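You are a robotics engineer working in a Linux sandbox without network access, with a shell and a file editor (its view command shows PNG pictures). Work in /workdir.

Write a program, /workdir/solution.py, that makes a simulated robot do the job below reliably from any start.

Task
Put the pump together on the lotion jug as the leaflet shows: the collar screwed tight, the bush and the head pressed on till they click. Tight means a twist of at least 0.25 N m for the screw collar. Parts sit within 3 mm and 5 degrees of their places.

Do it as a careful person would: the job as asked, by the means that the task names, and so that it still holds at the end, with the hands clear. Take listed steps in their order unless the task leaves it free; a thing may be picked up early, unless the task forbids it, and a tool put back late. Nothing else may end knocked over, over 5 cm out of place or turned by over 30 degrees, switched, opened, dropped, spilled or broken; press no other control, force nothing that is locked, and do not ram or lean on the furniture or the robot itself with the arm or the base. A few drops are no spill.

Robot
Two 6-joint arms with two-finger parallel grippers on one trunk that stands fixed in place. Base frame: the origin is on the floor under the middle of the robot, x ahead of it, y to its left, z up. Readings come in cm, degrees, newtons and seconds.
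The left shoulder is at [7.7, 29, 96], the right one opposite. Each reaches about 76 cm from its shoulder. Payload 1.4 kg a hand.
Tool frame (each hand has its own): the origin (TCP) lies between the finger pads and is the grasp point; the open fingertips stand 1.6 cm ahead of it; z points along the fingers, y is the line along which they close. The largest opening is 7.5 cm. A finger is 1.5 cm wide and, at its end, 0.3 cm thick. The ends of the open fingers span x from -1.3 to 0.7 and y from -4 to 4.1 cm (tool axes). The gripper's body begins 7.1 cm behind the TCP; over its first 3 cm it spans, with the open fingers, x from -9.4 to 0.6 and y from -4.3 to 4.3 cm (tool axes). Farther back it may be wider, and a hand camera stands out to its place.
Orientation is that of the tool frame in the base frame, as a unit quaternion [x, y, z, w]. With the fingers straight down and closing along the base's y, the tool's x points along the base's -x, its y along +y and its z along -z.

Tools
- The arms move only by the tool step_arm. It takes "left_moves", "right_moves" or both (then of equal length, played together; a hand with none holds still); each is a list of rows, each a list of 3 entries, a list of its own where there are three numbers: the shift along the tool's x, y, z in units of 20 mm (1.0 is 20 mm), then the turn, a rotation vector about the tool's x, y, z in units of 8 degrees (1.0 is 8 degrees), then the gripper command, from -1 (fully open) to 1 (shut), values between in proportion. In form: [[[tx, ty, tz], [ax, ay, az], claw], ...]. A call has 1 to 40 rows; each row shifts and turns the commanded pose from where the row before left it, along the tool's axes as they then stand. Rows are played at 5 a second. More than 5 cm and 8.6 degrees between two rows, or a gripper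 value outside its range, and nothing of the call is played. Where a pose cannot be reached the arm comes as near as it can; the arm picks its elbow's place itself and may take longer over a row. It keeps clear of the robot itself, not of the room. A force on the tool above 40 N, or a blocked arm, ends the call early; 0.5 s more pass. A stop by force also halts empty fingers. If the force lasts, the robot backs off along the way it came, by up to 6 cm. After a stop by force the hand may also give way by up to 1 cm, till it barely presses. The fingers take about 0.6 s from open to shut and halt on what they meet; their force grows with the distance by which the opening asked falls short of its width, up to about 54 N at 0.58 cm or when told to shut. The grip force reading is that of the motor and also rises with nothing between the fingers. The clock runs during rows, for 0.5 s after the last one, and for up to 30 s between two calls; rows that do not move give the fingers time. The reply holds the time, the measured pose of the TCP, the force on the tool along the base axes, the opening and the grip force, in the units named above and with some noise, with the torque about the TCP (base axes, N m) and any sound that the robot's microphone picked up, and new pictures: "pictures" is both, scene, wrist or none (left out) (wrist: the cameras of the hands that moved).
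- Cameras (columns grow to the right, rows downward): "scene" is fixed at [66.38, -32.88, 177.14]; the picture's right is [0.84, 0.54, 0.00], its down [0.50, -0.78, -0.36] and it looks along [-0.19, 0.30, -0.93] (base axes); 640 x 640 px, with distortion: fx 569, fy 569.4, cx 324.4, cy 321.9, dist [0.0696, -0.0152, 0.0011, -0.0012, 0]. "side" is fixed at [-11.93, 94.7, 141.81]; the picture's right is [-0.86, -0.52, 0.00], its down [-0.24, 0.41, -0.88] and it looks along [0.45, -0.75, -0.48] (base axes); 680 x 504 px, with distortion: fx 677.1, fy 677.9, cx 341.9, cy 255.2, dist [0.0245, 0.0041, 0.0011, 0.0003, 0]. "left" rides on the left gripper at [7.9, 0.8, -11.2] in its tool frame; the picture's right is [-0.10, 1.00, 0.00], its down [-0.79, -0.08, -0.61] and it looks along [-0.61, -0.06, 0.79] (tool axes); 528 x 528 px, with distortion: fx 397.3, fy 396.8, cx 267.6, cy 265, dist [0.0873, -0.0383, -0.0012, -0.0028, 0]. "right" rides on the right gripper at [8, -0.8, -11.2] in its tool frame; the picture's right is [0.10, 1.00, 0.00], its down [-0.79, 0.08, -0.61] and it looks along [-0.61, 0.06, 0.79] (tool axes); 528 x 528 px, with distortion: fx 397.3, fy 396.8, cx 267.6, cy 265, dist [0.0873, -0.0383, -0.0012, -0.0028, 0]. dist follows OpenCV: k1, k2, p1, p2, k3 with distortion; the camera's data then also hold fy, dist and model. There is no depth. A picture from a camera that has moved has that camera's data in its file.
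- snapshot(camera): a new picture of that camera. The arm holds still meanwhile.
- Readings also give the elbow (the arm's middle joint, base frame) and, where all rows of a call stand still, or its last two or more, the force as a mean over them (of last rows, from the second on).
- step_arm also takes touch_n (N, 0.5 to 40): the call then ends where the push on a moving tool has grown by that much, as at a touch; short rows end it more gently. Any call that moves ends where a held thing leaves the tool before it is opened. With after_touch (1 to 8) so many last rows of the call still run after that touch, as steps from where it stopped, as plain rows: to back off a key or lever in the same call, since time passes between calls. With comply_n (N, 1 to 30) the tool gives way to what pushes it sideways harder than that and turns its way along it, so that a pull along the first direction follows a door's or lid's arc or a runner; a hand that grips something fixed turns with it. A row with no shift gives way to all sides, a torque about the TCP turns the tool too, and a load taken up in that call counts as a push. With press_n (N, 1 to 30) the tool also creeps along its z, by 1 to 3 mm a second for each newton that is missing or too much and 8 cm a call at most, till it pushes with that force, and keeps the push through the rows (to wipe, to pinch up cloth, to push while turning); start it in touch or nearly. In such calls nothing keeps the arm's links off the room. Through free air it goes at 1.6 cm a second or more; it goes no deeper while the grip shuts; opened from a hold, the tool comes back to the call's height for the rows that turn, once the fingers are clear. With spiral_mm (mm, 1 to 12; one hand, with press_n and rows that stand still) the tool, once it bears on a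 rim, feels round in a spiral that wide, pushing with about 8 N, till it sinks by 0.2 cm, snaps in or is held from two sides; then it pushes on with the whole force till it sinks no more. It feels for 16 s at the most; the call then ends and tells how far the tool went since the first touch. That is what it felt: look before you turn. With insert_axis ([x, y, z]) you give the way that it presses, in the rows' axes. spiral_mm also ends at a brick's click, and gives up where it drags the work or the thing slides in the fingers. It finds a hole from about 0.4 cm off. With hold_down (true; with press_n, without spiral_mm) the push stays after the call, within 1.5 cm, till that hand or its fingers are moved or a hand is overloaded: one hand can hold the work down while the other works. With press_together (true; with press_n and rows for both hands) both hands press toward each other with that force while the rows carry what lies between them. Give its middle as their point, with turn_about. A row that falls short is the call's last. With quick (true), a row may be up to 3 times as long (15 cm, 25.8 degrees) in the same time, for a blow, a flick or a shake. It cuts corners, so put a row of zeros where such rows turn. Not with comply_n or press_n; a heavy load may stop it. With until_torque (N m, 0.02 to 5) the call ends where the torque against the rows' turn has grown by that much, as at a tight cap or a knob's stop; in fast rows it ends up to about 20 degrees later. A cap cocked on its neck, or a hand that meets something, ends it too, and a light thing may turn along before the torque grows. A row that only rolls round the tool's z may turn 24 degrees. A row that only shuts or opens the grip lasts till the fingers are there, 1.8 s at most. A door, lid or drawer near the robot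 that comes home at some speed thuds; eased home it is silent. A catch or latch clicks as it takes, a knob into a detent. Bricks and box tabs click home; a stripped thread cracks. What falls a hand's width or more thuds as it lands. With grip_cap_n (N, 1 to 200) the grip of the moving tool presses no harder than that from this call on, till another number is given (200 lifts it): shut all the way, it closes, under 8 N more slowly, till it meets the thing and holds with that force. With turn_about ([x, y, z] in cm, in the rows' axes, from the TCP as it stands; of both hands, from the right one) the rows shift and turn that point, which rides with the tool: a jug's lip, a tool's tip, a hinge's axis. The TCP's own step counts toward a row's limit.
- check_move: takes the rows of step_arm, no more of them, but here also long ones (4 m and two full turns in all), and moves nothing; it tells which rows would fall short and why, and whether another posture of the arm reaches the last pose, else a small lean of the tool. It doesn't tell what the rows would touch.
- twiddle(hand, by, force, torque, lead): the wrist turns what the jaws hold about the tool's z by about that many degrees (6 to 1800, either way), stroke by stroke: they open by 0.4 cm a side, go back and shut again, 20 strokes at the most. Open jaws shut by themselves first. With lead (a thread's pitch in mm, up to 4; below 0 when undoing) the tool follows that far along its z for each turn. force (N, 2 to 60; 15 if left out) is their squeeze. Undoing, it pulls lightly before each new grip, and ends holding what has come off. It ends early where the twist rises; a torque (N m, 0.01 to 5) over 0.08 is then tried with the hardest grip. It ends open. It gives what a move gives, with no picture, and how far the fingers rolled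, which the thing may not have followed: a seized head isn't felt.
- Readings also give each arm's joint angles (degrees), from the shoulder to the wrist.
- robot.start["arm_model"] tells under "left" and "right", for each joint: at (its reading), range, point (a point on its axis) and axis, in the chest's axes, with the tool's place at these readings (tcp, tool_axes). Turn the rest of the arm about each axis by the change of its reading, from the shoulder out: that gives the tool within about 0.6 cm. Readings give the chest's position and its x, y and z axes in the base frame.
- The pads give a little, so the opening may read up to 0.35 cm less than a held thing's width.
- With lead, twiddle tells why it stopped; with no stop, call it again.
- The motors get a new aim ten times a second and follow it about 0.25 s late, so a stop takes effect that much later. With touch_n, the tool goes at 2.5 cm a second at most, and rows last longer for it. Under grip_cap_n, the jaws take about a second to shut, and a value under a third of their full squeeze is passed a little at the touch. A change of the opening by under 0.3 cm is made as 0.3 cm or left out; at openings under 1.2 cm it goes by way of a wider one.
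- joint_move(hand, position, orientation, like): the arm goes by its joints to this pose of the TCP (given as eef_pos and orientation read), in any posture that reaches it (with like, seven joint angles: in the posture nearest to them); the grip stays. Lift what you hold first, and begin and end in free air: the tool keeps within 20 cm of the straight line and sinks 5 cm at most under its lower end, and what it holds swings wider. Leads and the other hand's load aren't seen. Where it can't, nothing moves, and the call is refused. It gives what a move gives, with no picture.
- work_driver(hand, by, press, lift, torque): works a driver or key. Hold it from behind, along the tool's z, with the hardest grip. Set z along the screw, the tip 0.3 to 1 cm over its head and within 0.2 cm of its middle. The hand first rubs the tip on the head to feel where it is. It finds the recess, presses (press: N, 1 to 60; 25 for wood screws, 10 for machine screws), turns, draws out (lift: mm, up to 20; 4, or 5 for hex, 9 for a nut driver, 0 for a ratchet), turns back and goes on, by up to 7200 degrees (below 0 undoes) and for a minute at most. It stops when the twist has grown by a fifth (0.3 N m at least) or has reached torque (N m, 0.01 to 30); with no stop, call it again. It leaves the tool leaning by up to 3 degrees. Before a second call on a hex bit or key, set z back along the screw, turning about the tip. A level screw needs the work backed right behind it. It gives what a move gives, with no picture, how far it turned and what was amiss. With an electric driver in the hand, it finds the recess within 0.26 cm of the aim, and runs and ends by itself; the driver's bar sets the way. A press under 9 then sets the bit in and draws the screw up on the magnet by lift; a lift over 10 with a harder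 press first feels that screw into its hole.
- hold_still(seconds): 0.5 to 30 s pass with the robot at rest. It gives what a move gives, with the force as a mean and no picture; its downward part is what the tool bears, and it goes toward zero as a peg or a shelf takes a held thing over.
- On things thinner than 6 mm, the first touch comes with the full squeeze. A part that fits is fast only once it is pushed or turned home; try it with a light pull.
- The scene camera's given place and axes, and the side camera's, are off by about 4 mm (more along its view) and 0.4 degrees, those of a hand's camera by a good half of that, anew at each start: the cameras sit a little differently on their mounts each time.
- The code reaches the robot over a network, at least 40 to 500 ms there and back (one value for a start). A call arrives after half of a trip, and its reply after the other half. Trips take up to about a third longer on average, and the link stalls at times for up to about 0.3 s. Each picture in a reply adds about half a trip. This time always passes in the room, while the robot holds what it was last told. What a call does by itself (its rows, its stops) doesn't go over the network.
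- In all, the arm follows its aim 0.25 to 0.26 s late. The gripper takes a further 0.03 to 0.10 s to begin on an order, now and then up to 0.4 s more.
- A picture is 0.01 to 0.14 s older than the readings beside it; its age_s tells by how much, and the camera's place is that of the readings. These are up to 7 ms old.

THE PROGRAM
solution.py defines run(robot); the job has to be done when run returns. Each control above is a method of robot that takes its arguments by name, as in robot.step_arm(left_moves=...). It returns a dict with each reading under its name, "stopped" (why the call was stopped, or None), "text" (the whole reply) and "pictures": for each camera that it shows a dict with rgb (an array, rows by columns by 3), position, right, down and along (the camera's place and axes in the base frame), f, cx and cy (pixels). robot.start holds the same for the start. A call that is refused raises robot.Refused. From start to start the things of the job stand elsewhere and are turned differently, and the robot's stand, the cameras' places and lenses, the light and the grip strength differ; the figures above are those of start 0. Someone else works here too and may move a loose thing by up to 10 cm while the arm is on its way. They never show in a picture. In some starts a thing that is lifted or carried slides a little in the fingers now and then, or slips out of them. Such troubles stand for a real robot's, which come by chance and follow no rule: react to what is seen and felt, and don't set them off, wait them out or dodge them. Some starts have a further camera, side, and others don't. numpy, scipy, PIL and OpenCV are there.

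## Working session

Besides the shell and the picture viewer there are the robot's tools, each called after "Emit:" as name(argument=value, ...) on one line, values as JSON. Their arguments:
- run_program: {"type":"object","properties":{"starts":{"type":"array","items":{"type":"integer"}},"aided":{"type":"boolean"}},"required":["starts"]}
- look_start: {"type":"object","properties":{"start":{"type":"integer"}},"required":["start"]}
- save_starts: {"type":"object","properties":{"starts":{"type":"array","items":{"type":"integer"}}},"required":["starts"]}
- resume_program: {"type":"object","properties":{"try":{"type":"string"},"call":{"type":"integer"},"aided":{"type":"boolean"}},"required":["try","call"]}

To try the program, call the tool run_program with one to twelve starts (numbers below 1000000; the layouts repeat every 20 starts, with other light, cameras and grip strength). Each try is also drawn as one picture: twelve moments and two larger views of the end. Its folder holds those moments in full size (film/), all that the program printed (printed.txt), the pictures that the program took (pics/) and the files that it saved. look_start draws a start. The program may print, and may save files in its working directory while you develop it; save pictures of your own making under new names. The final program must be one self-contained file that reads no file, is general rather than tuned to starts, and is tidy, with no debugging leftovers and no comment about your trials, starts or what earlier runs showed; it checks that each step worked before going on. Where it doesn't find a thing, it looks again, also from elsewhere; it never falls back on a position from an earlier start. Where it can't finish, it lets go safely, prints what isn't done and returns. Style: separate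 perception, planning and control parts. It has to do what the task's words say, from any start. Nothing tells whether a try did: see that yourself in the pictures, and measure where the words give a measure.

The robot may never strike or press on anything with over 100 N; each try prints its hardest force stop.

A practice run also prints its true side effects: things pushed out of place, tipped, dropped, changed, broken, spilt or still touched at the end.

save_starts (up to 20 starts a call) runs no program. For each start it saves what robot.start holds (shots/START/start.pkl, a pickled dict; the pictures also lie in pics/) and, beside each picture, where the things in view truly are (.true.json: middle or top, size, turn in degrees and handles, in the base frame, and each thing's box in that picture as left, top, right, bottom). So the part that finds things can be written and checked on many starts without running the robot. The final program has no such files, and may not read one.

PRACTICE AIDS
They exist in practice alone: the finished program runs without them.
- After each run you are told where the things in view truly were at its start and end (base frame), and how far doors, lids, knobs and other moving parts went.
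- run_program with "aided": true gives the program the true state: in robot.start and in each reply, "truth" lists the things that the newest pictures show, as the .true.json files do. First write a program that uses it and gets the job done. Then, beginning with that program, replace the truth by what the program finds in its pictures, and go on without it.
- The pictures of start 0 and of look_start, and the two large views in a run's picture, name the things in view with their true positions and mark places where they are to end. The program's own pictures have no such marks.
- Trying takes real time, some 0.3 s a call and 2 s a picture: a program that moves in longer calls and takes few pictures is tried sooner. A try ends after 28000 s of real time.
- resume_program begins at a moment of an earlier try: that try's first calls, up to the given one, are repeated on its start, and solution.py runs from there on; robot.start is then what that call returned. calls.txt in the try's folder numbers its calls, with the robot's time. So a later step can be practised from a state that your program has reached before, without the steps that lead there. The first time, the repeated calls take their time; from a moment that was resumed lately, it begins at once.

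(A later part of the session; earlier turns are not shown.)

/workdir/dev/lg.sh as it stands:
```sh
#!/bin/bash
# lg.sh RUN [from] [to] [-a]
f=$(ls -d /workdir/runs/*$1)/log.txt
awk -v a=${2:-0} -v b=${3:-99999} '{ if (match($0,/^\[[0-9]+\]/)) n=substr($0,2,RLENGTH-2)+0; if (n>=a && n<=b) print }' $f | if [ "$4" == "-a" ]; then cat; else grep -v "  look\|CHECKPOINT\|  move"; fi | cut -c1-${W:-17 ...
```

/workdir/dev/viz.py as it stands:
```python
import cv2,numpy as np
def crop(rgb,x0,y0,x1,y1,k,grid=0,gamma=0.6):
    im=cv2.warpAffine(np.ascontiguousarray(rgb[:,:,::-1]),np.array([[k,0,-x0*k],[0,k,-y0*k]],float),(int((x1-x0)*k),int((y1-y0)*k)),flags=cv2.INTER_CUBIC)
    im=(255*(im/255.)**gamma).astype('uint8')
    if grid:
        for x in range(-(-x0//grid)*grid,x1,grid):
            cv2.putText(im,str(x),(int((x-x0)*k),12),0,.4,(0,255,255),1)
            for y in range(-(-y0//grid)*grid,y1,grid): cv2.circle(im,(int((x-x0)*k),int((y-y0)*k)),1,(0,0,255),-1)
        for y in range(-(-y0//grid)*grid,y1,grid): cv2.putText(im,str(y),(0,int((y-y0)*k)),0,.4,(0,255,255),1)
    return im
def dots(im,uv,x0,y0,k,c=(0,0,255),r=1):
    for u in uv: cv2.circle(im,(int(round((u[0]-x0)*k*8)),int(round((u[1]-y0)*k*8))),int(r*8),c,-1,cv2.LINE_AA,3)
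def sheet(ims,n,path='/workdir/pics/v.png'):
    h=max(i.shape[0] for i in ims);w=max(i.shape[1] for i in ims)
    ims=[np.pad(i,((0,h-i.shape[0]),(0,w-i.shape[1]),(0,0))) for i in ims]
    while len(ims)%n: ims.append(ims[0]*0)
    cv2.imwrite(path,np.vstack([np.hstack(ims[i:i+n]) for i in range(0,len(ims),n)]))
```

View /workdir/pics/v.png

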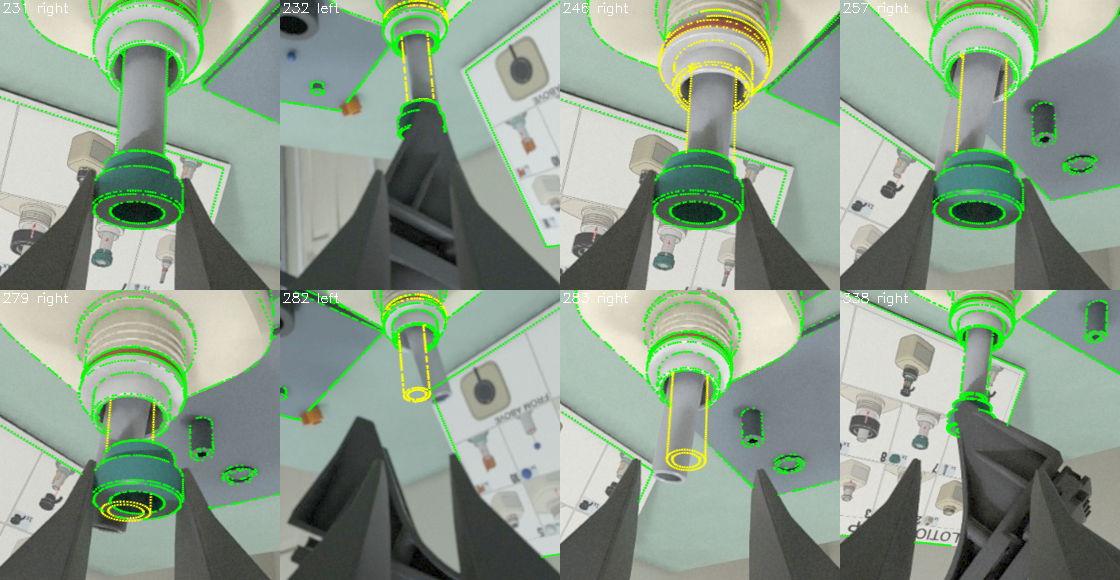

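```bash
cd /workdir; cat dev/show.py; cat dev/pecks.py; W=200 dev/lg.sh 031_start258 204 233 -a | grep -v CHECK; python dev/pecks.py 031 | tail -30
```

```text
# usage: show.py RUN [-k scale] [-b x0,y0,x1,y1] [-n cols] [-raw] calls...
import sys,glob,pickle;sys.path.insert(0,'/workdir/dev')
from viz import *
a=sys.argv[1:];run=glob.glob('/workdir/runs/*%s'%a.pop(0))[0] if not a[0].startswith('/') else a.pop(0)
k=1.3;b=(130,40,410,330);n=3;raw=False;ims=[]
while a:
    x=a.pop(0)
    if x=='-k': k=float(a.pop(0))
    elif x=='-b': b=tuple(map(int,a.pop(0).split(',')))
    elif x=='-n': n=int(a.pop(0))
    elif x=='-raw': raw=True
    elif x=='-dots': raw=False
    else:
        im=crop(cv2.imread(f'{run}/v/{x}.jpg')[:,:,::-1],*b,k);src,d=pickle.load(open(f'{run}/v/{x}.pkl','rb'))
        if not raw:
            for nm,(ok,uv) in d.items(): dots(im,uv,b[0],b[1],k,(0,255,0) if ok else (0,255,255) if ok is None else (0,0,255),0.5)
        cv2.putText(im,x+' '+src,(2,12),0,.45,(255,255,255),1);ims.append(im)
sheet(ims,min(n,len(ims)))
import sys,re,glob,collections
out=collections.defaultdict(list)
for run in sorted(glob.glob('/workdir/runs/%s_*'%sys.argv[1])):
    part=None;seq=collections.defaultdict(str)
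    for l in open(run+'/log.txt',errors='replace'):
        m=re.match(r'\[\d+\] (.*) OnJug',l)
        if m: part=m[1]
        if re.match(r'\[\d+\] miss',l): seq[part]+='m'
        if re.match(r'\[\d+\] down \d',l): seq[part]+='D'
        if 'SETBACK' in l and part and part in l: seq[part]+='!'
    print(run[-3:],' '.join('%s:%s'%(k.replace(' ','')[:4],v) for k,v in seq.items()))
[205]   look right left board 0.93/0/217, leaflet 0.91/1/90, jug 0.65/1/320, gasket 0.80/1/163, barrel 0.77/2/285, piston 0.72/0/139
[205] down at 0.14 for 0.20
[208]   look left holder? 0.95/0/22, right board 0.76/0/320, leaflet 0.83/1/181, jug 0.57/0/320, jug 0.60/1/320, gasket 0.80/0/103, barrel 0.65/1/275, bush 0.81/1/205, collar 0.75/0/270
[209]   look right left board 0.86/1/305, leaflet 0.92/2/164, jug 0.73/1/320, gasket 0.88/1/137, barrel 0.68/0/320
[209]   on jug piston True ['0.74/138 0.68/139', '0.76/167 0.73/167']
[209] rests piston height -0.14 miss [0.03 0.03 0.  ] turn 0.50
[209]    TRUTH piston [52.5, -13.1, 89.2] tilt 0 yaw -120.00 @ 209 belief-true [ 0.5   0.24 -0.24]
[209] bush OnJug r 0.6 -10/30>21/30 h0.7 w3.2
[213]   look right holder 0.75/1/215, right board 0.79/3/320, leaflet 0.55/4/45, leaflet 1.00/2/45, jug 0.78/1/47, bush 0.87/10/320, collar 0.80/4/320, blue ball? 0.74/0/8, clip 0.61/1/28, head 0.81/3
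[215]   look right holder 0.79/1/185, right board 0.83/3/320, leaflet 1.00/3/37, jug? 0.84/0/25, bush 0.70/0/320, collar 0.82/3/320, clip? 0.72/1/12, head 0.76/1/221
[217]   look right holder 0.71/0/138, right board 0.74/1/277, leaflet? 1.00/1/20, jug? 0.72/0/12, bush 0.74/1/320, collar 0.83/2/320, head 0.81/0/162
[217] grasp error [-0.1   0.06  0.08  0.17  0.2   0.05]
[218] opening 3.08 3.20
[220]   look right holder 0.84/1/174, right board 0.85/1/320, leaflet 1.00/1/46, jug 0.75/0/34, bush 0.82/0/320, collar 0.76/2/166, blue ball 0.81/1/33, clip 0.86/2/119, head 0.75/1/215
[220] bush OnJug r 0.3 ->21/30 h0.7 w3.2
[223]   look right left board 0.88/2/320, leaflet 0.93/4/101, jug 0.74/2/206, gasket 0.83/1/120, barrel 0.84/1/320, piston 0.77/8/191, bush 0.86/0/320
[224]   look left right board 0.81/0/320, leaflet 0.76/1/175, jug 0.78/4/316, gasket? 0.84/0/100, barrel 0.67/1/295, piston 0.57/0/140, bush 0.66/4/146
[227]   look right holder? 0.92/1/13, left board 0.84/1/320, leaflet 0.94/4/94, jug 0.75/7/307, gasket 0.82/2/146, barrel 0.80/1/298, piston 0.74/0/91, bush 0.87/1/320
[228]   look left right board 0.80/0/320, leaflet 0.78/1/176, jug 0.79/3/315, gasket? 0.84/0/99, barrel 0.68/1/294, piston 0.64/1/75, bush 0.56/2/142
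[228] miss [0.37 0.11 0.  ] turn 0.78 height -0.28
[231]   look right holder? 0.87/0/8, left board 0.85/1/320, leaflet 0.94/3/94, jug 0.69/4/302, gasket 0.82/2/151, barrel 0.84/1/316, piston 0.71/2/95, bush 0.85/0/320
[232]   look left right board 0.80/0/320, leaflet 0.78/1/176, jug 0.78/2/314, gasket? 0.83/0/100, barrel 0.65/1/292, piston? 0.02/0/76, bush 0.57/1/142
[232] miss [0.06 0.04 0.  ] turn 0.17 height -0.26
[233] STOPPED stopped in row 11 (right hand): the force on the tool changed by as much as was asked; the commanded pose now lies on the row's line, as far along as the tool got
[233] down 0 [-1.52 -0.73  0.  ] 4.88 probe 3.60
240 gask:m barr:mD stee:m spri:mD pist:mmmD bush:mmD coll:mmD blue:mm clip:!mD head:mD
241 gask:m barr:!
242 gask:mm barr:mmmD stee:m spri:!mD!mmDD pist:mmmD bush:mmmmmD coll:mmmDDD blue:mmm clip:mmmD head:mmmmD
244 gask:m barr:mD stee:m spri:mD pist:mD bush:mmmD coll:mmmD blue:mmm clip:mmmD head:mD
245 gask:m barr:mmD stee:!mm spri:!!mmD pist:mmD bush:mmmD coll:mD blue:mm clip:mmmD head:mmmD
246 gask:mmm barr:mmD stee:m spri:mD pist:mmD bush:mD coll:mD
251 gask:m barr:mmDD stee:m spri:mmD pist:mmmD bush:!!mmmD coll:mmmmD blue:!m clip:!mmmD head:mmmD
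253 gask:m barr:mD stee:m spri:mD pist:mD bush:mD coll:mD blue:mm clip:mD head:mD
254 gask:m barr:mmD stee:mm spri:mmmmD pist:mmmD bush:mmD coll:mmD blue:m clip:mD head:mmmmD
256 gask:m barr:!!mmmD stee:m spri:mmDD pist:mmD bush:mmmD coll:!mD blue:m clip:mD head:mmmmD
258 gask:m!mmm barr:mmD stee:mmm spri:mmD pist:mmmD bush:mmDDDDDDD!mmmmmDDmmmDDDDDDD!mmDDDDDDD!mmDDDDDDD!mmmmDDDDDDD!mmDDDDDDD!mmmDDDDDDD!mmmDDDDDDD!mDDDDDDD!mmDDDDDDD!!mmDDDDDDD!mmDDDDDDD!mDDDDDDD!mmDDDDDDD!mmmmm!
259 gask:m barr:mmmmDDDD!mmmD stee:m spri:mmD pist:mmD bush:mD
```

```bash
cd /workdir; cat src/f_scene.py
```

```text
# ======================================================================================
# Perception 3: the scene, kept up to date from readings and pictures
# ======================================================================================

FARTHEST = 48.0     # how far away a hand's camera can still make out a part


def lens(hand):
    return hand + " camera"


def tilt(pose):
    return angle_between(pose[:3, 2], UP)


def table_grid(xs, ys, spacing, height=0.0):
    return np.stack(np.meshgrid(np.arange(*xs, spacing), np.arange(*ys, spacing), TABLE + height, indexing="ij"), -1)[:, :, 0]


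def shiny(name):
    return PAINTED.get(name) == "steel"


def doubts(name, shift, turn_degrees, rolled=False):
    """A covariance in a thing's own axes, without the turns that do not show. The spring's roll does show."""
    form = PARTS[name].form if name in PARTS else "keyed"
    degrees = np.broadcast_to(turn_degrees, 3) * ([form != "ball"] * 2 + [form == "keyed" or name == "spring"])
    return spread(shift, [*degrees[:2], 100 if rolled and name == "spring" else degrees[2]])


def shown(name, covariance):
    mask = np.sign(doubts(name, 1, 1))
    return mask @ covariance @ mask


def level_doubts(name, pose, shift, turn_degrees):
    """Like doubts, for a thing that slides and turns on a level surface."""
    covariance = restated(spread((shift, shift, 0.02), (0.2, 0.2, turn_degrees)), inv(pose))
    return shown(name, covariance) + doubts(name, 0, 0, rolled=True)


class Scene:
    """Where everything is, as far as it has been seen."""

    def __init__(self, start):
        self.belief, self.openings, self.mounts, self.whites = Belief(), {}, {}, {}
        self.registered, self.last_seen, self.mishaps = set(), {}, []
        self.sounds, self.clicks_due = [], 0
        self.fixed_cameras = [source for source in ("scene", "side") if source in start["pictures"]]
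        chest = frame(start["chest position"], Rotation.from_matrix(np.array(start["chest axes"]).T).as_matrix())
        for hand in HANDS:
            reading = tool_pose(start, hand)
            self.belief.add_arm(hand, ArmErrors(Chain(start["arm_model"][hand], chest), reading))
            self.mounts[hand] = inv(reading) @ Picture(start["pictures"][hand]).told_pose
            self.belief.put(lens(hand), self.mounts[hand], spread(0.22, 0.25), hand)
            self.openings[hand] = start[hand + "_grip_width"]
        for source in self.fixed_cameras:
            self.belief.put(lens(source), Picture(start["pictures"][source]).told_pose, spread((0.5, 0.5, 0.9), 0.5))
        self.arms = self.belief.arms

    def note(self, reply):
        for hand in HANDS:
            before = self.arms[hand].q
            self.arms[hand].read(tool_pose(reply, hand))
            self.belief.arm_moved(hand, np.maximum(np.abs(self.arms[hand].q - before) - 0.08 * DEG, 0))
            self.openings[hand] = reply[hand + "_grip_width"]
        for sound in filter(None, (reply.get("heard") or "").split(", ")):
            self.sounds.append(sound)
            self.clicks_due = max(self.clicks_due + (sound == "pop") - (sound == "snap"), 0)

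    def lose(self, name):
        self.last_seen[name] = self.pose(name)[:3, 3]
        self.belief.forget(name)

    def jolt(self):
        """Allows for the jug and the parts on it having been touched."""
        self.belief.loosen("jug", spread((0.05, 0.05, 0), (0, 0, 0.6)))
        for name in self.assembly()[1:]:
            self.belief.loosen(name, doubts(name, 0.04, 0.6))

    def pose(self, name):
        return self.belief.pose(name)

    def knows(self, name):
        return name in self.belief.poses

    def things(self, without=()):
        return [name for name in SHAPES if self.knows(name) and name not in without]

    def held_by(self, hand):
        return next((name for name in PARTS if self.belief.parents.get(name) == hand), None)

    def assembly(self):
        return ["jug"] + [name for name in PARTS if self.belief.parents.get(name) == "jug"]

    def is_loose(self, name):
        return name in PARTS and self.knows(name) and self.belief.parents[name] is None

    def slack(self, name):
        """How far a thing may have shifted unnoticed, as a covariance in its own axes."""
        parent = self.belief.parents[name]
        if parent in HANDS:
            held, spins = self.belief.poses[name], doubts(name, 0, (0, 0, 5), rolled=True)
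            lever = carry(np.zeros(3), held[:3, 3])
            between_pads = lever @ spread((0.4, 0.05, 0.4), (1.2, 7, 1.2)) @ lever.T
            return shown(name, restated(between_pads, inv(held))) + spins
        if parent is None and name != "holder":
            return level_doubts(name, self.pose(name), *((0.4, 7) if name in PARTS else (0.15 if name == "jug" else 0.4, 1.5)))
        return None

    def hand_solids(self, hand, tool=None, opening=None):
        """Fingers, palm and camera, as they are or as they would be."""
        tool, opening = (self.pose(hand), self.openings[hand]) if tool is None else (tool, opening)
        fingers = [(shape, tool @ frame([0, side * opening / 2, 0])) for shape, side in zip(FINGERS, SIDES)]
        return fingers + [(PALM, tool), (CAMERA_BODY, tool @ self.mounts[hand])]

    def arm_solids(self, hand):
        joints = self.arms[hand].chain.links(self.arms[hand].q)[1]
        limbs = [(LIMB, frame(a, rot_between(UP, b - a))) for a, b in zip(joints[1:3], joints[2:4])]
        return self.hand_solids(hand) + limbs

    def solids(self, without=()):
        return [(SHAPES[name], self.pose(name)) for name in self.things(without)]

    def lies_level(self, name, pose):
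        """Whether a part at this pose is clear of all edges and things that could prop it up."""
        points = apply(pose, SHAPES[name].corners)
        points = (points[:, None] + 0.4 * np.array([(1, 0, 0), (-1, 0, 0), (0, 1, 0), (0, -1, 0)])).reshape(-1, 3)
        floors = self.support(points)
        points[:, 2] = floors + 0.3
        return np.ptp(floors) == 0 and all(shape.distance(apply(inv(place), points)).min() > 0.1
                                           for shape, place in self.solids([name]))

    def front_edge(self):
        """The x before which no table is to be expected."""
        return min(self.pose(name)[0, 3] for name in BOARDS) - 17.0

    def support(self, points, fixtures=False):
        """The height of the table or board under each point, or of the board's fixtures too."""
        heights = np.full(np.shape(points)[:-1], TABLE)
        for name in filter(self.knows, BOARDS):
            local = apply(inv(self.pose(name)), points) * [1, 1, 0]
            for solid in SHAPES[name].solids[:None if fixtures else 1]:
                over = solid.distance(local + [0, 0, solid.centre[2]]) < 0
                heights[over] = TABLE + BOARD_THICKNESS + solid.centre[2] * 2 * (solid.centre[2] > 0)
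        return heights


class View:
    """A picture together with the scene that it shows."""

    def __init__(self, scene, source, data):
        self.scene, self.belief, self.source, self.camera = scene, scene.belief, source, lens(source)
        self.picture, self.supports = Picture(data), {}
        if source in HANDS:
            scene.arms[source].read(self.picture.told_pose @ inv(scene.mounts[source]))

    @property
    def pose(self):
        return self.belief.pose(self.camera)

    def hider(self, without=()):
        """A test for which points (in the camera's frame) lie behind something else."""
        solids = self.scene.solids(without)
        for hand in HANDS:
            solids += self.scene.hand_solids(hand)[:2] if hand == self.source else self.scene.arm_solids(hand)
        camera = self.pose
        solids = [(shape, inv(pose) @ camera) for shape, pose in solids]

        def hidden(points):
            behind = (points[:, 1] > 0.27 * points[:, 2]) & (self.source in HANDS)
            for shape, back in solids:
                if not behind.all():
                    behind[~behind] = shape.blocks(apply(back, points[~behind]), back[:3, 3])
            return behind
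        return hidden

    def sees(self, points, without=()):
        """The pixels of points in the base frame, and which of them are in plain view."""
        points = apply(inv(self.pose), points)
        pixels = self.picture.project(points)
        seen = (points[..., 2] > 3) & self.picture.holds(pixels)
        if seen.any():
            seen[seen] = ~self.hider(without)(points[seen])
        return pixels, seen

    @cached_property
    def tints(self):
        """The picture's colours against white, which is told from the table and the boards."""
        soft = cv2.GaussianBlur(self.picture.rgb.astype(np.float32), (0, 0), 1.0)
        ground = table_grid((32, 80), (-50, 50), 2.0).reshape(-1, 3)
        ground[:, 2] = self.scene.support(ground)
        pixels, seen = self.sees(ground)
        if seen.sum() > 60 or self.source not in self.scene.whites:
            colours = np.where(ground[seen, 2:] > TABLE, BOARD_COLOUR, TABLE_COLOUR)
            whites = sample(soft, pixels[seen]) / colours if seen.any() else soft.reshape(-1, 3) + 1
            self.scene.whites[self.source] = np.median(whites / whites[:, 1:2], 0) * np.percentile(whites[:, 1], 65)
        red, green, blue = cv2.split(np.log(soft / self.scene.whites[self.source].astype(np.float32) + 0.06))
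        return np.dstack([red - green, blue - green, (red + green + blue) / 3])

    def likeness(self, name, pixels):
        """How well the colours at these pixels suit a thing, from 0 to 1."""
        tints = sample(self.tints, pixels)
        low, high = np.array(PAINTS[PAINTED[name]]).T
        softness = np.array([0.022, 0.022, 0.12]) * (1 + np.maximum(-0.7 - tints[..., 2:], 0) * [2.5, 2.5, 0])
        return np.exp(-0.5 * np.sum(((tints - np.clip(tints, low, high)) / softness) ** 2, -1))

    def colour_shares(self, name, pose):
        """How much of what is seen inside a thing's outline, and just around it, has that thing's colour."""
        hidden, shares = self.hider([name]), []
        for points in silhouette(SHAPES[name], pose):
            pixels = self.picture.project(points)
            pixels = pixels[self.picture.holds(pixels) & ~hidden(points)]
            shares.append(float(self.likeness(name, pixels).mean()) if len(pixels) > 4 else 0.5)
        return shares

    def relief(self, name):
        return self.picture.wires if name == "spring" else self.picture.edges

    def fit(self, name, guess=None, covariance=None):
        if guess is None:
            guess, covariance = self.belief.between(self.camera, name)[0], self.belief.doubt(self.camera, name)
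        return Fitter(self.picture, self.relief(name), SHAPES[name], guess, covariance, self.hider([name])).best()

    def take_in(self, name, fit):
        distance, pixel = np.linalg.norm(fit.pose[:3, 3]), fit.pose[2, 3] / self.picture.focal[0]
        size = min(SHAPES[name].radius, 0.25 * distance)
        nuisance = spread(0.005 + 0.08 * abs(pixel), 0.2 * abs(pixel) / size / DEG)
        nuisance[:3, :3] += np.outer(fit.pose[:3, 3], fit.pose[:3, 3]) * (0.2 * pixel / size) ** 2
        self.belief.absorb(self.camera, name, fit, nuisance + (0 if self.source in HANDS else spread((0.35, 0.35, 2), 0.6)))

    def bears_out(self, name, fit):
        """Whether a fit is a true sight of the thing."""
        held = self.belief.parents.get(name) in HANDS
        beyond_doubt = name not in PARTS or fit.support > (0.55 if held else 0.68) and fit.count > 100
        return (fit.support > (0.4 if shiny(name) else 0.47) and fit.surprise < 24 and fit.count >= 14
                and (beyond_doubt or self.colour_shares(name, fit.pose)[0] > 0.25))

    def measure(self, name):
        """Refines a known thing's pose. Gives True if it is there, False if not, None if one cannot tell."""
        guess, doubt = self.belief.between(self.camera, name)[0], self.belief.doubt(self.camera, name)
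        if name in PARTS and (size(guess[:3, 3]) > FARTHEST or PARTS[name].sunk and name in self.scene.assembly()):
            return None
        fit, slack = self.fit(name, guess, doubt), self.scene.slack(name)
        if fit.count < 14 or fit.share_seen < 0.2:
            return None
        seen = self.bears_out(name, fit)
        onlooker = name == self.scene.held_by(other(self.source))
        if slack is not None and not onlooker and (not seen or fit.support < 0.6):
            again = self.fit(name, guess, doubt + restated(slack, guess))
            if again.support > max(0.55, fit.support + 0.12) and self.bears_out(name, again):
                self.belief.loosen(name, slack)
                fit, seen = again, True
        self.supports[name] = fit.support * seen
        if seen:
            self.take_in(name, fit)
            return True
        gone = fit.count > 60 and fit.support < 0.35 if name in FURNITURE else self.colour_shares(name, guess)[0] < 0.2
        return False if gone and fit.share_seen > 0.5 else None

    def study(self, names):
        return {name: self.measure(name) for name in names if self.scene.knows(name)}

    def register(self):
        """Finds where the camera is while its arm's errors are unknown: most of the furniture has to agree."""
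        before = self.belief.saved()
        fits = {name: self.fit(name) for name in FURNITURE}
        for first in sorted(fits, key=lambda name: -fits[name].support * min(fits[name].count, 200)):
            seen = list(self.study(dict.fromkeys([first, *FURNITURE])).values())
            if seen.count(True) >= 2 + 2 * seen.count(False):
                return True
            self.belief.restore(before)
        return False

    def calibrate(self):
        """Finds from the empty fingers how the hand's camera sits on its mount."""
        half = self.scene.openings[self.source] / 2
        fingers = Shape([Hull(solid.corners() + [0, side * half, 0])
                         for shape, side in zip(FINGERS, SIDES) for solid in shape.solids], 0.1, 3.0)
        fingers.creased[:] = False
        guess, covariance = self.belief.between(self.camera, self.source)[0], self.belief.doubt(self.camera, self.source)
        fit = Fitter(self.picture, self.picture.edges, fingers, guess, covariance,
                     lambda points: points[:, 1] > 0.25 * points[:, 2]).best()
        if fit.support > 0.4:
            self.belief.absorb(self.camera, self.source, fit, spread(0.015, 0.08))
        return fit.support > 0.4
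```

```bash
cd /workdir; cat src/d_view.py src/g_finder.py
```

```text
# ======================================================================================
# Perception 1: pictures, and fitting a shape's outline to them
# ======================================================================================

BINS = 8


class Picture:
    """One picture with its lens. Points are given in the camera's frame."""

    def __init__(self, data):
        self.rgb = np.ascontiguousarray(data["rgb"])
        self.focal = np.array([data["f"], data.get("fy", data["f"])], float)
        self.middle = np.array([data["cx"], data["cy"]], float)
        self.dist = np.array(data.get("dist", np.zeros(5)), float)
        self.size = np.array(self.rgb.shape[1::-1])
        axes = np.column_stack([data["right"], data["down"], data["along"]])
        self.told_pose = frame(data["position"], Rotation.from_matrix(axes).as_matrix())

    @cached_property
    def edges(self):
        return Relief.of_edges(self.rgb)

    @cached_property
    def wires(self):
        return Relief.of_wires(self.rgb)

    def project(self, points):
        xy = np.clip(points[..., :2] / np.maximum(points[..., 2:], 0.1), -1.1, 1.1)
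        x, y = xy[..., 0], xy[..., 1]
        k1, k2, p1, p2, k3 = self.dist
        r2 = x * x + y * y
        radial = 1 + r2 * (k1 + r2 * (k2 + r2 * k3))
        bent = [x * radial + 2 * p1 * x * y + p2 * (r2 + 2 * x * x),
                y * radial + 2 * p2 * x * y + p1 * (r2 + 2 * y * y)]
        return np.stack(bent, -1) * self.focal + self.middle

    def rays(self, pixels):
        K = np.array([[self.focal[0], 0, self.middle[0]], [0, self.focal[1], self.middle[1]], [0, 0, 1]])
        xy = cv2.undistortPoints(np.array(pixels, float).reshape(-1, 1, 2), K, self.dist)[:, 0]
        return np.column_stack([xy, np.ones(len(xy))])

    def holds(self, pixels, border=2):
        return np.all((pixels >= border) & (pixels <= self.size - 1 - border), axis=-1)

    def flow(self, points, origin):
        """How the points' pixels move with a step (shift, turn about origin) of their body."""
        to_pixel = np.zeros((len(points), 2, 3))
        to_pixel[:, 0, 0] = to_pixel[:, 1, 1] = 1
        to_pixel[:, :, 2] = -points[:, :2] / points[:, 2:]
        to_pixel *= (self.focal / points[:, 2:])[:, :, None]
        return np.concatenate([to_pixel, np.cross((points - origin)[:, None], to_pixel)], 2)


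def sample(image, pixels, method=cv2.INTER_LINEAR):
    pixels = np.asarray(pixels, np.float32)
    flat = pixels.reshape(-1, 2)
    rows = np.resize(flat, (len(flat) // 512 + 1, 512, 2))
    values = cv2.remap(image, rows, None, method, borderMode=cv2.BORDER_REPLICATE)
    return values.reshape(-1, *image.shape[2:])[:len(flat)].reshape(pixels.shape[:-1] + image.shape[2:])


def direction_bin(normals):
    return np.round(np.arctan2(normals[:, 1], normals[:, 0]) / np.pi * BINS).astype(int) % BINS


class Relief:
    """For each pixel, how strongly and in which direction a line passes: xx, xy and yy of a tensor."""

    def __init__(self, tensor):
        self.tensor = np.dstack(tensor).astype(np.float32)
        self.floor = max(1.6, 1.6 * float(np.sqrt(np.median(self.tensor[::4, ::4, 0]))))
        self.nearness = {}

    @classmethod
    def of_edges(cls, rgb):
        soft = cv2.GaussianBlur(rgb.astype(np.float32), (0, 0), 0.6)
        gx, gy = (cv2.Scharr(soft, cv2.CV_32F, dx, 1 - dx, scale=1 / 32) for dx in (1, 0))
        return cls([np.einsum("ijk,ijk->ij", a, b) for a, b in ((gx, gx), (gx, gy), (gy, gy))])

    @classmethod
    def of_wires(cls, rgb):
        soft = cv2.GaussianBlur(np.sqrt(rgb[..., 0].astype(np.float32)), (0, 0), 0.9)
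        xx, xy, yy = (cv2.Sobel(soft, cv2.CV_32F, dx, 2 - dx, scale=-12) for dx in (2, 1, 0))
        split = np.hypot(xx - yy, 2 * xy) + 1e-6
        power = np.maximum(xx + yy + split, 0) ** 2 / 8
        return cls([power * (1 + (xx - yy) / split), power * 2 * xy / split, power * (1 - (xx - yy) / split)])

    def peaks(self, pixels, normals, reach):
        """Offsets and worth of the clearest lines across each pixel, within reach."""
        offsets = np.arange(-reach - 1, reach + 1.01, 0.5)
        spots = (pixels[:, None, None] + normals[:, None, None] * offsets[:, None, None]
                 + (normals @ [[0, 1], [-1, 0]])[:, None, None] * np.array([-1.5, 0, 1.5])[:, None])
        xx, xy, yy = sample(self.tensor, spots, cv2.INTER_CUBIC).mean(2).transpose(2, 0, 1)
        c, s = normals[:, :1], normals[:, 1:]
        power = c * c * xx + 2 * c * s * xy + s * s * yy
        across, lengthwise = np.sqrt(np.maximum(power, 0)), np.sqrt(np.maximum(xx + yy - power, 0))
        before, here, after = across[:, :-2], across[:, 1:-1], across[:, 2:]
        clear = np.maximum(here - 1.3 * lengthwise[:, 1:-1], 0)
        worth = np.where((here > before) & (here >= after), clear ** 2 / (clear ** 2 + (2 * self.floor) ** 2), 0)
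        worth *= np.minimum(1, 0.5 + here / np.maximum(here.max(1, keepdims=True), 1e-6))
        exact = offsets[1:-1] + 0.25 * (after - before) / np.maximum(2 * here - before - after, 1e-6)
        best = np.argsort(-worth, 1)[:, :4]
        return np.take_along_axis(np.clip(exact, -99, 99), best, 1), np.take_along_axis(worth, best, 1)

    def near_line(self, blur):
        """For each of some directions, how near (0 to 255) each pixel is to a line that lies across it."""
        if not self.nearness:
            xx, xy, yy = cv2.split(cv2.blur(self.tensor, (3, 3)))
            self.nearness[0] = []
            for angle in np.arange(BINS) * np.pi / BINS:
                c, s = np.float32(np.cos(angle)), np.float32(np.sin(angle))
                across = c * c * xx + 2 * c * s * xy + s * s * yy
                clear = np.maximum(across - 4 * (xx + yy - across), 0)
                self.nearness[0].append((255 * clear / (clear + np.float32(2.5 * self.floor) ** 2)).astype(np.uint8))
        if blur not in self.nearness:
            disc = cv2.getStructuringElement(cv2.MORPH_ELLIPSE, (2 * blur - 1,) * 2)
            self.nearness[blur] = np.array([cv2.GaussianBlur(cv2.dilate(layer, disc), (0, 0), 0.7 * blur)
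                                            for layer in self.nearness[0]])
        return self.nearness[blur]


class Outline:
    """The visible edge points of a shape that stands at a pose in the camera's frame."""

    def __init__(self, picture, shape, pose, hidden=None, most=320):
        eye = inv(pose)[:3, 3]
        chosen, rim = shape.outline(eye)
        points = apply(pose, shape.edges[chosen, 0])
        seen = (points[:, 2] > 3) & picture.holds(picture.project(points))
        chosen, rim, points = chosen[seen], rim[seen], points[seen]
        spacing = shape.spacing * picture.focal[0] / np.median(points[:, 2]) if len(points) else 1
        count = min(int(len(points) * min(1, spacing / 2)), 2 * most)
        keep = np.random.default_rng(0).permutation(len(points))[:count]
        keep = keep if shape.see_through else keep[~shape.blocks(shape.edges[chosen[keep], 0], eye)]
        unhidden = len(keep)
        keep = keep[~hidden(points[keep])] if hidden else keep
        self.share_seen, self.share_framed = len(keep) / max(unhidden, 1), seen.mean()
        keep = keep[:most]
        self.picture, self.index = picture, chosen[keep]
        self.points, self.tangents = shape.edges[self.index, 0], shape.edges[self.index, 1]
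        self.rim = rim[keep]
        self.weights = np.where(self.rim, 1.0, 0.6)

    def __len__(self):
        return len(self.points)

    def seen_at(self, pose):
        """Pixels, their normals, and their flow with a step of the pose."""
        points = apply(pose, self.points)
        flow = self.picture.flow(points, pose[:3, 3])
        tangents = unit(np.einsum("nij,nj->ni", flow[:, :, :3], self.tangents @ pose[:3, :3].T))
        return self.picture.project(points), tangents @ [[0, -1], [1, 0]], flow


def silhouette(shape, pose):
    """Points in the camera's frame whose pixels a shape covers, and points whose pixels lie just around it."""
    centre, back, step = apply(pose, shape.centre), inv(pose), (shape.radius + 0.5) / 13
    grid = np.stack(np.meshgrid(np.arange(-13, 14), np.arange(-13, 14), 0), -1).reshape(-1, 3) * step
    grid = grid @ rot_between(UP, centre).T + centre
    covered = shape.blocks(apply(back, 2 * grid), back[:3, 3])
    away = cv2.distanceTransform((~covered).astype(np.uint8).reshape(27, 27), cv2.DIST_L2, 3).ravel() * step
    return grid[covered], grid[(away > 0.2) & (away < 0.5 + step)]


@dataclass
class Fit:
    """A pose in the camera's frame, and what the picture says about steps from it."""
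    pose: np.ndarray
    support: float = 0.0
    count: int = 0
    share_seen: float = 0.0
    share_framed: float = 0.0
    surprise: float = 0.0
    information: np.ndarray = None
    pull: np.ndarray = None


class Fitter:
    """Fits one shape to one picture, given a guess of its pose and that guess's covariance."""

    def __init__(self, picture, relief, shape, guess, covariance, hidden):
        self.picture, self.relief, self.shape, self.hidden = picture, relief, shape, hidden
        self.guess, self.covariance = guess, covariance + 1e-10 * np.eye(6)

    def outline(self, pose):
        return Outline(self.picture, self.shape, pose, self.hidden)

    def best(self, tries=3):
        outline = self.outline(self.guess)
        if len(outline) < 8:
            return Fit(self.guess)
        fits = [self.settle(start, reach) for start, reach in self.starts(outline, tries)]
        return max(fits, key=lambda fit: fit.support - 0.004 * fit.surprise)

    def starts(self, outline, tries):
        """Promising poses, from a random search over what the covariance allows."""
        pixels, normals, flow = (a[:110] for a in outline.seen_at(self.guess))
        weights = outline.weights[:110] / outline.weights[:110].sum()
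        root = np.linalg.cholesky(self.covariance)
        sway = np.einsum("ni,nij->nj", normals, flow) @ root
        _, sizes, modes = np.linalg.svd(sway / np.sqrt(len(sway)), full_matrices=False)
        if sizes[0] < 1.2:
            return [(self.guess, 3)]
        sizes, modes = sizes[sizes > 0.4], modes[sizes > 0.4]
        moves = (flow @ root @ modes.T).reshape(-1, len(modes)).T.astype(np.float32)
        layer, random = direction_bin(normals), np.random.default_rng(0)
        count = int(np.clip(500 * np.prod(np.maximum(sizes / 6, 1)), 900, 8000))
        draws = np.vstack([np.zeros(len(modes)), random.normal(size=(count, len(modes))) * 1.4])
        for blur in [b for b in (8, 4, 2) if b < 0.6 * sizes[0]] + [1]:
            spots = pixels + (draws.astype(np.float32) @ moves).reshape(len(draws), -1, 2)
            spots = np.clip(spots + 0.5, 0, self.picture.size - 1).astype(np.int32)
            score = self.relief.near_line(blur)[layer, spots[..., 1], spots[..., 0]] @ weights / 255
            ranked = draws[np.argsort(0.004 * np.sum(draws ** 2, 1) - score)]
            leaders = distinct(ranked[:150], sizes, 1.5 * blur + 1, 10)
            jitter = random.normal(size=(len(leaders), 70, len(modes))) * np.minimum(0.6 * blur / sizes, 0.7)
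            jitter[:, 0] = 0
            draws = (leaders[:, None] + jitter).reshape(-1, len(modes))
        return [(nudge(self.guess, root @ modes.T @ draw), 4) for draw in leaders[:tries]]

    def settle(self, pose, reach):
        """Robust least squares between the outline and the nearest clear edges."""
        stiffness = np.linalg.inv(self.covariance)
        fit = Fit(pose)
        for stage, width in enumerate((reach / 2, 1.0, 0.7)):
            if stage < 2:
                outline = self.outline(pose)
            if len(outline) < 8:
                return fit
            pixels, normals, flow = outline.seen_at(pose)
            offsets, worth = self.relief.peaks(pixels, normals, int(np.ceil(2 * width)) + 1)
            worth = worth * self.picture.holds(pixels)[:, None]
            J = np.einsum("ni,nij->nj", normals, flow)
            rows, prior, step = np.arange(len(J)), gap(pose, self.guess), np.zeros(6)
            for _ in range(5):
                match = worth / (1 + ((offsets - (J @ step)[:, None]) / width) ** 2) ** 2
                nearest = match.argmax(1)
                weights = match[rows, nearest] * outline.weights / (1.2 * width) ** 2
                information, pull = (J.T * weights) @ J, (J.T * weights) @ offsets[rows, nearest]
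                step = np.linalg.solve(information + stiffness, pull + stiffness @ prior)
            pose = nudge(pose, step)
        misses = offsets - (J @ step)[:, None]
        hits = (np.minimum(1, 1.5 * worth) * np.exp(-(misses / 1.2) ** 4)).max(1)
        off = gap(self.guess, pose)
        return Fit(pose, float(np.average(hits, weights=outline.weights)), len(outline), outline.share_seen,
                   outline.share_framed, float(off @ stiffness @ off), information, pull - information @ step)


def distinct(ranked, scales, apart, most):
    """The first rows that lie apart from all those before them."""
    chosen, free = [], np.ones(len(ranked), bool)
    while free.any() and len(chosen) < most:
        chosen.append(ranked[free.argmax()])
        free &= np.linalg.norm((ranked - chosen[-1]) * scales, axis=1) > apart
    return np.array(chosen)
# ======================================================================================
# Perception 4: finding things whose place is not known
# ======================================================================================

def line_score(relief, pixels, normals, weights, blur):
    """How well outlines (rows of pixels) lie on the picture's lines, from 0 to 1."""
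    nearness = relief.near_line(blur)
    spots = np.clip(pixels + 0.5, 0, np.array(nearness.shape[:0:-1]) - 1).astype(np.int32)
    return nearness[direction_bin(normals), spots[..., 1], spots[..., 0]] @ (weights / weights.sum() / 255)


def find_furniture(view, name, height, xs, ys):
    """Searches a range of the table for a thing that stands about square to the robot."""
    back, ranked = inv(view.pose), []
    middle = np.array([np.mean(xs), np.mean(ys), TABLE + height])
    shifts = table_grid(xs, ys, 0.7, height).reshape(-1, 3) - middle
    for yaw in np.arange(-21, 22, 3) * DEG:
        pose = back @ frame(middle) @ spin(yaw)
        outline = Outline(view.picture, SHAPES[name], pose, most=120)
        if len(outline) > 20:
            pixels = view.picture.project(apply(pose, outline.points) + (shifts @ back[:3, :3].T)[:, None])
            scores = line_score(view.picture.edges, pixels, outline.seen_at(pose)[1], outline.weights, 2)
            ranked += [(-scores[k], *(middle + shifts[k]), yaw) for k in np.argsort(-scores)[:8]]
    found = []
    for _, *place, yaw in distinct(np.array(sorted(ranked)), [0, 1, 1, 0, 12], 1.5, 4):
        guess = back @ frame(place) @ spin(yaw)
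        doubt = restated(spread((0.6, 0.6, 0.02), (0.02, 0.02, 2.5)), guess) + spread((0, 0, 0.6), 0)
        fit = view.fit(name, guess, doubt)
        if fit.support > 0.5 and fit.share_seen > 0.3 and (name not in PAINTED or view.colour_shares(name, fit.pose)[0] > 0.4):
            found.append((fit, frame(place) @ spin(yaw)))
    if found:
        fit, pose = max(found, key=lambda each: each[0].support)
        view.belief.put(name, pose, spread((3, 3, 0.01), (0.01, 0.01, 5)))
        view.take_in(name, fit)
    return bool(found)


def find_workplace(view):
    """Finds the jug, then its holder, the leaflet and the boards, unless they still stand where they stood."""
    scene = view.scene

    def unknown(name):
        return not scene.knows(name) or view.measure(name) is False

    if unknown("jug") and not find_furniture(view, "jug", NECK_HEIGHT, (30, 62), (-22, 22)) and not scene.knows("jug"):
        return False
    x, y = scene.pose("jug")[:2, 3]
    for name, height, xs, ys in (("holder", 0, (-1.5, 1.5), (-1.5, 1.5)), ("leaflet", 0, (27, 45), (-18, 18)),
                                 ("left board", BOARD_THICKNESS, (-14, 16), (16, 44)),
                                 ("right board", BOARD_THICKNESS, (-14, 16), (-44, -16))):
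        if unknown(name):
            find_furniture(view, name, height, np.add(xs, x), np.add(ys, y))
    return all(map(scene.knows, FURNITURE))


def likely_spots(view, name):
    """Points just over the table where the picture has a patch of a part's colour, the most promising first."""
    cell, radius = 0.3, min(SHAPES[name].radius, 3.0)
    grid = table_grid((view.scene.front_edge(), 90), (-62, 62), cell, 1.5)
    free = view.sees(grid[::2, ::2], [name])[1].astype(np.uint8)
    free = cv2.erode(free, np.ones((2, 2))).repeat(2, 0).repeat(2, 1)[:grid.shape[0], :grid.shape[1]]
    likeness = view.likeness(name, view.picture.project(apply(inv(view.pose), grid)))
    score = (cv2.GaussianBlur(likeness * free, (0, 0), 0.55 * radius / cell)
             - 1.3 * cv2.GaussianBlur(likeness, (0, 0), 1.8 * radius / cell))
    peaks = (score > 0.03) & (score == cv2.dilate(score, np.ones((7, 7))))
    return list(distinct(grid[peaks][np.argsort(-score[peaks])], 1, radius + 0.5, 6 if radius < 1.5 else 3))


def resting_poses(name):
    """The ways in which a part can lie on a level surface, with its middle over the origin."""
    part = PARTS[name]
    for down in part.rests:
        pose = frame(R=rot_between(down, -UP)) @ frame(-part.shape.centre)
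        pose[2, 3] -= apply(pose, part.shape.corners)[:, 2].min()
        alike = part.form == "ball" or part.form == "round" and down in (UPRIGHT, UPSIDE_DOWN)
        for yaw in np.linspace(0, 2 * np.pi, 1 if alike else 12 + int(3 * part.shape.radius), endpoint=False):
            yield spin(yaw) @ pose


def guesses_at(view, name, spot):
    """Resting poses near a spot, each with how well it suits the picture's colours and lines."""
    shape, picture, back, eye = SHAPES[name], view.picture, inv(view.pose), view.pose[:3, 3]
    reach, floor = 0.5 * shape.radius + 0.2, float(view.scene.support(spot))
    shifts = np.array([(x, y, 0) for x, y in product(np.linspace(-reach, reach, 11), repeat=2)])
    moves = (shifts @ back[:3, :3].T)[:, None]
    blur = 2 if reach / 5 * picture.focal[0] / size(spot - eye) < 3 else 4
    for rest in resting_poses(name):
        middle = eye + (spot - eye) * (floor + apply(rest, shape.centre)[2] - eye[2]) / (spot[2] - eye[2])
        pose = frame([*middle[:2], floor]) @ rest
        inside, around = (view.likeness(name, picture.project(points[::len(points) // 50 + 1] + moves)).mean(1)
                          for points in silhouette(shape, back @ pose))
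        if (inside - around).max() > 0.15 and len(outline := Outline(picture, shape, back @ pose, most=70)) > 10:
            pixels = picture.project(apply(back @ pose, outline.points) + moves)
            lines = line_score(view.relief(name), pixels, outline.seen_at(back @ pose)[1], outline.weights, blur)
            score = lines + inside - around
            yield score.max(), frame(shifts[score.argmax()]) @ pose


def ways_to_lie(view, name, pose):
    """A guessed pose moved along the line of sight onto what is under it, level or propped up, with its doubts."""
    points, sight = apply(pose, SHAPES[name].skin[:, 0]), view.pose[:3, 3] - pose[:3, 3]
    floors = np.unique(view.scene.support(points, fixtures=True))

    def resting_at(floor):
        return frame(sight / sight[2] * (floor - points[:, 2].min())) @ pose

    for floor in floors[:3]:
        yield resting_at(floor), level_doubts(name, pose, 0.4, 8), 0.06
    if not view.scene.lies_level(name, pose) or PARTS[name].form == "keyed" and tilt(pose) > 0.01:
        yield resting_at(floors[0] + 0.3), doubts(name, 0.4, 8, rolled=True), 0.0


def sightings(view, name):
    """The fits of a loose part that a picture bears out, each with its worth, its guess and that guess's doubts."""
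    spots = [spot for spot in likely_spots(view, name) if size(spot - view.pose[:3, 3]) < FARTHEST]
    guesses = sorted((guess for spot in spots for guess in guesses_at(view, name, spot)), key=lambda guess: -guess[0])
    for pose, slack, bonus in [way for score, pose in guesses[:6] if score > 0.8 * guesses[0][0]
                               for way in ways_to_lie(view, name, pose)]:
        guess = inv(view.pose) @ pose
        covariance = restated(slack + doubts(name, 0.15, 0.7), guess)
        fit = view.fit(name, guess, covariance)
        if fit.support < 0.35:
            continue
        fit = view.fit(name, fit.pose, covariance / 4)
        inside, around = view.colour_shares(name, fit.pose)
        strain = gap(guess, fit.pose) @ np.linalg.pinv(covariance) @ gap(guess, fit.pose)
        points = apply(view.pose @ fit.pose, SHAPES[name].skin[:, 0])
        sunk = np.mean(view.scene.support(points, fixtures=True) > points[:, 2] + 0.3)
        if (fit.support > (0.45 if shiny(name) else 0.62) and inside > max(0.3, (3.5 if shiny(name) else 1.8) * around)
                and strain < 18 and fit.count > 14 and fit.share_seen > 0.7 and fit.share_framed > 0.85):
            yield fit.support + 0.7 * (inside - around) - 0.004 * strain - sunk + bonus, fit, pose, slack


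def find_part(view, name, beat=0.0):
    """Searches a picture for a loose part, and enters it in the scene if a fit beats the support given."""
    better = [sighting for sighting in sightings(view, name) if sighting[1].support > beat]
    _, fit, pose, slack = max(better, key=lambda sighting: sighting[0], default=[None] * 4)
    if fit is not None:
        view.belief.put(name, pose, slack + level_doubts(name, pose, 2.0, 30))
        view.take_in(name, fit)
        view.measure(name)
    return fit is not None


def shows_at(view, name, point):
    """Whether a small part's colour shows in a level opening of its own size."""
    disc = SHAPES[name].skin[:, 0] * [0.8, 0.8, 0]
    pixels, seen = view.sees(point + disc + 0.05 * UP, [name])
    log("  shows", name, seen.mean(), view.likeness(name, pixels).mean())  #dev
    return seen.mean() > 0.5 and view.likeness(name, pixels[seen]).mean() > 0.12


def find_on_jug(views, name, poses):
    """Enters a part as resting on the jug, at the one of the poses that the pictures best bear out, if any."""
    belief, slack = views[0].belief, doubts(name, (0.15, 0.15, 0.25), (3, 3, 8), rolled=True)

    def worth(view, pose):
        guess = inv(view.pose) @ pose
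        fit = view.fit(name, guess, restated(slack, guess))
        return min(fit.count / 80, 1) * (fit.support - 0.4 if view.bears_out(name, fit) else -0.15)

    scores = [sum(worth(view, pose) for view in views) for pose in poses]
    if max(scores) > 0.04:
        belief.put(name, inv(belief.pose("jug")) @ poses[np.argmax(scores)], slack, "jug")
        for view in views:
            view.measure(name)
    return max(scores) > 0.04
```

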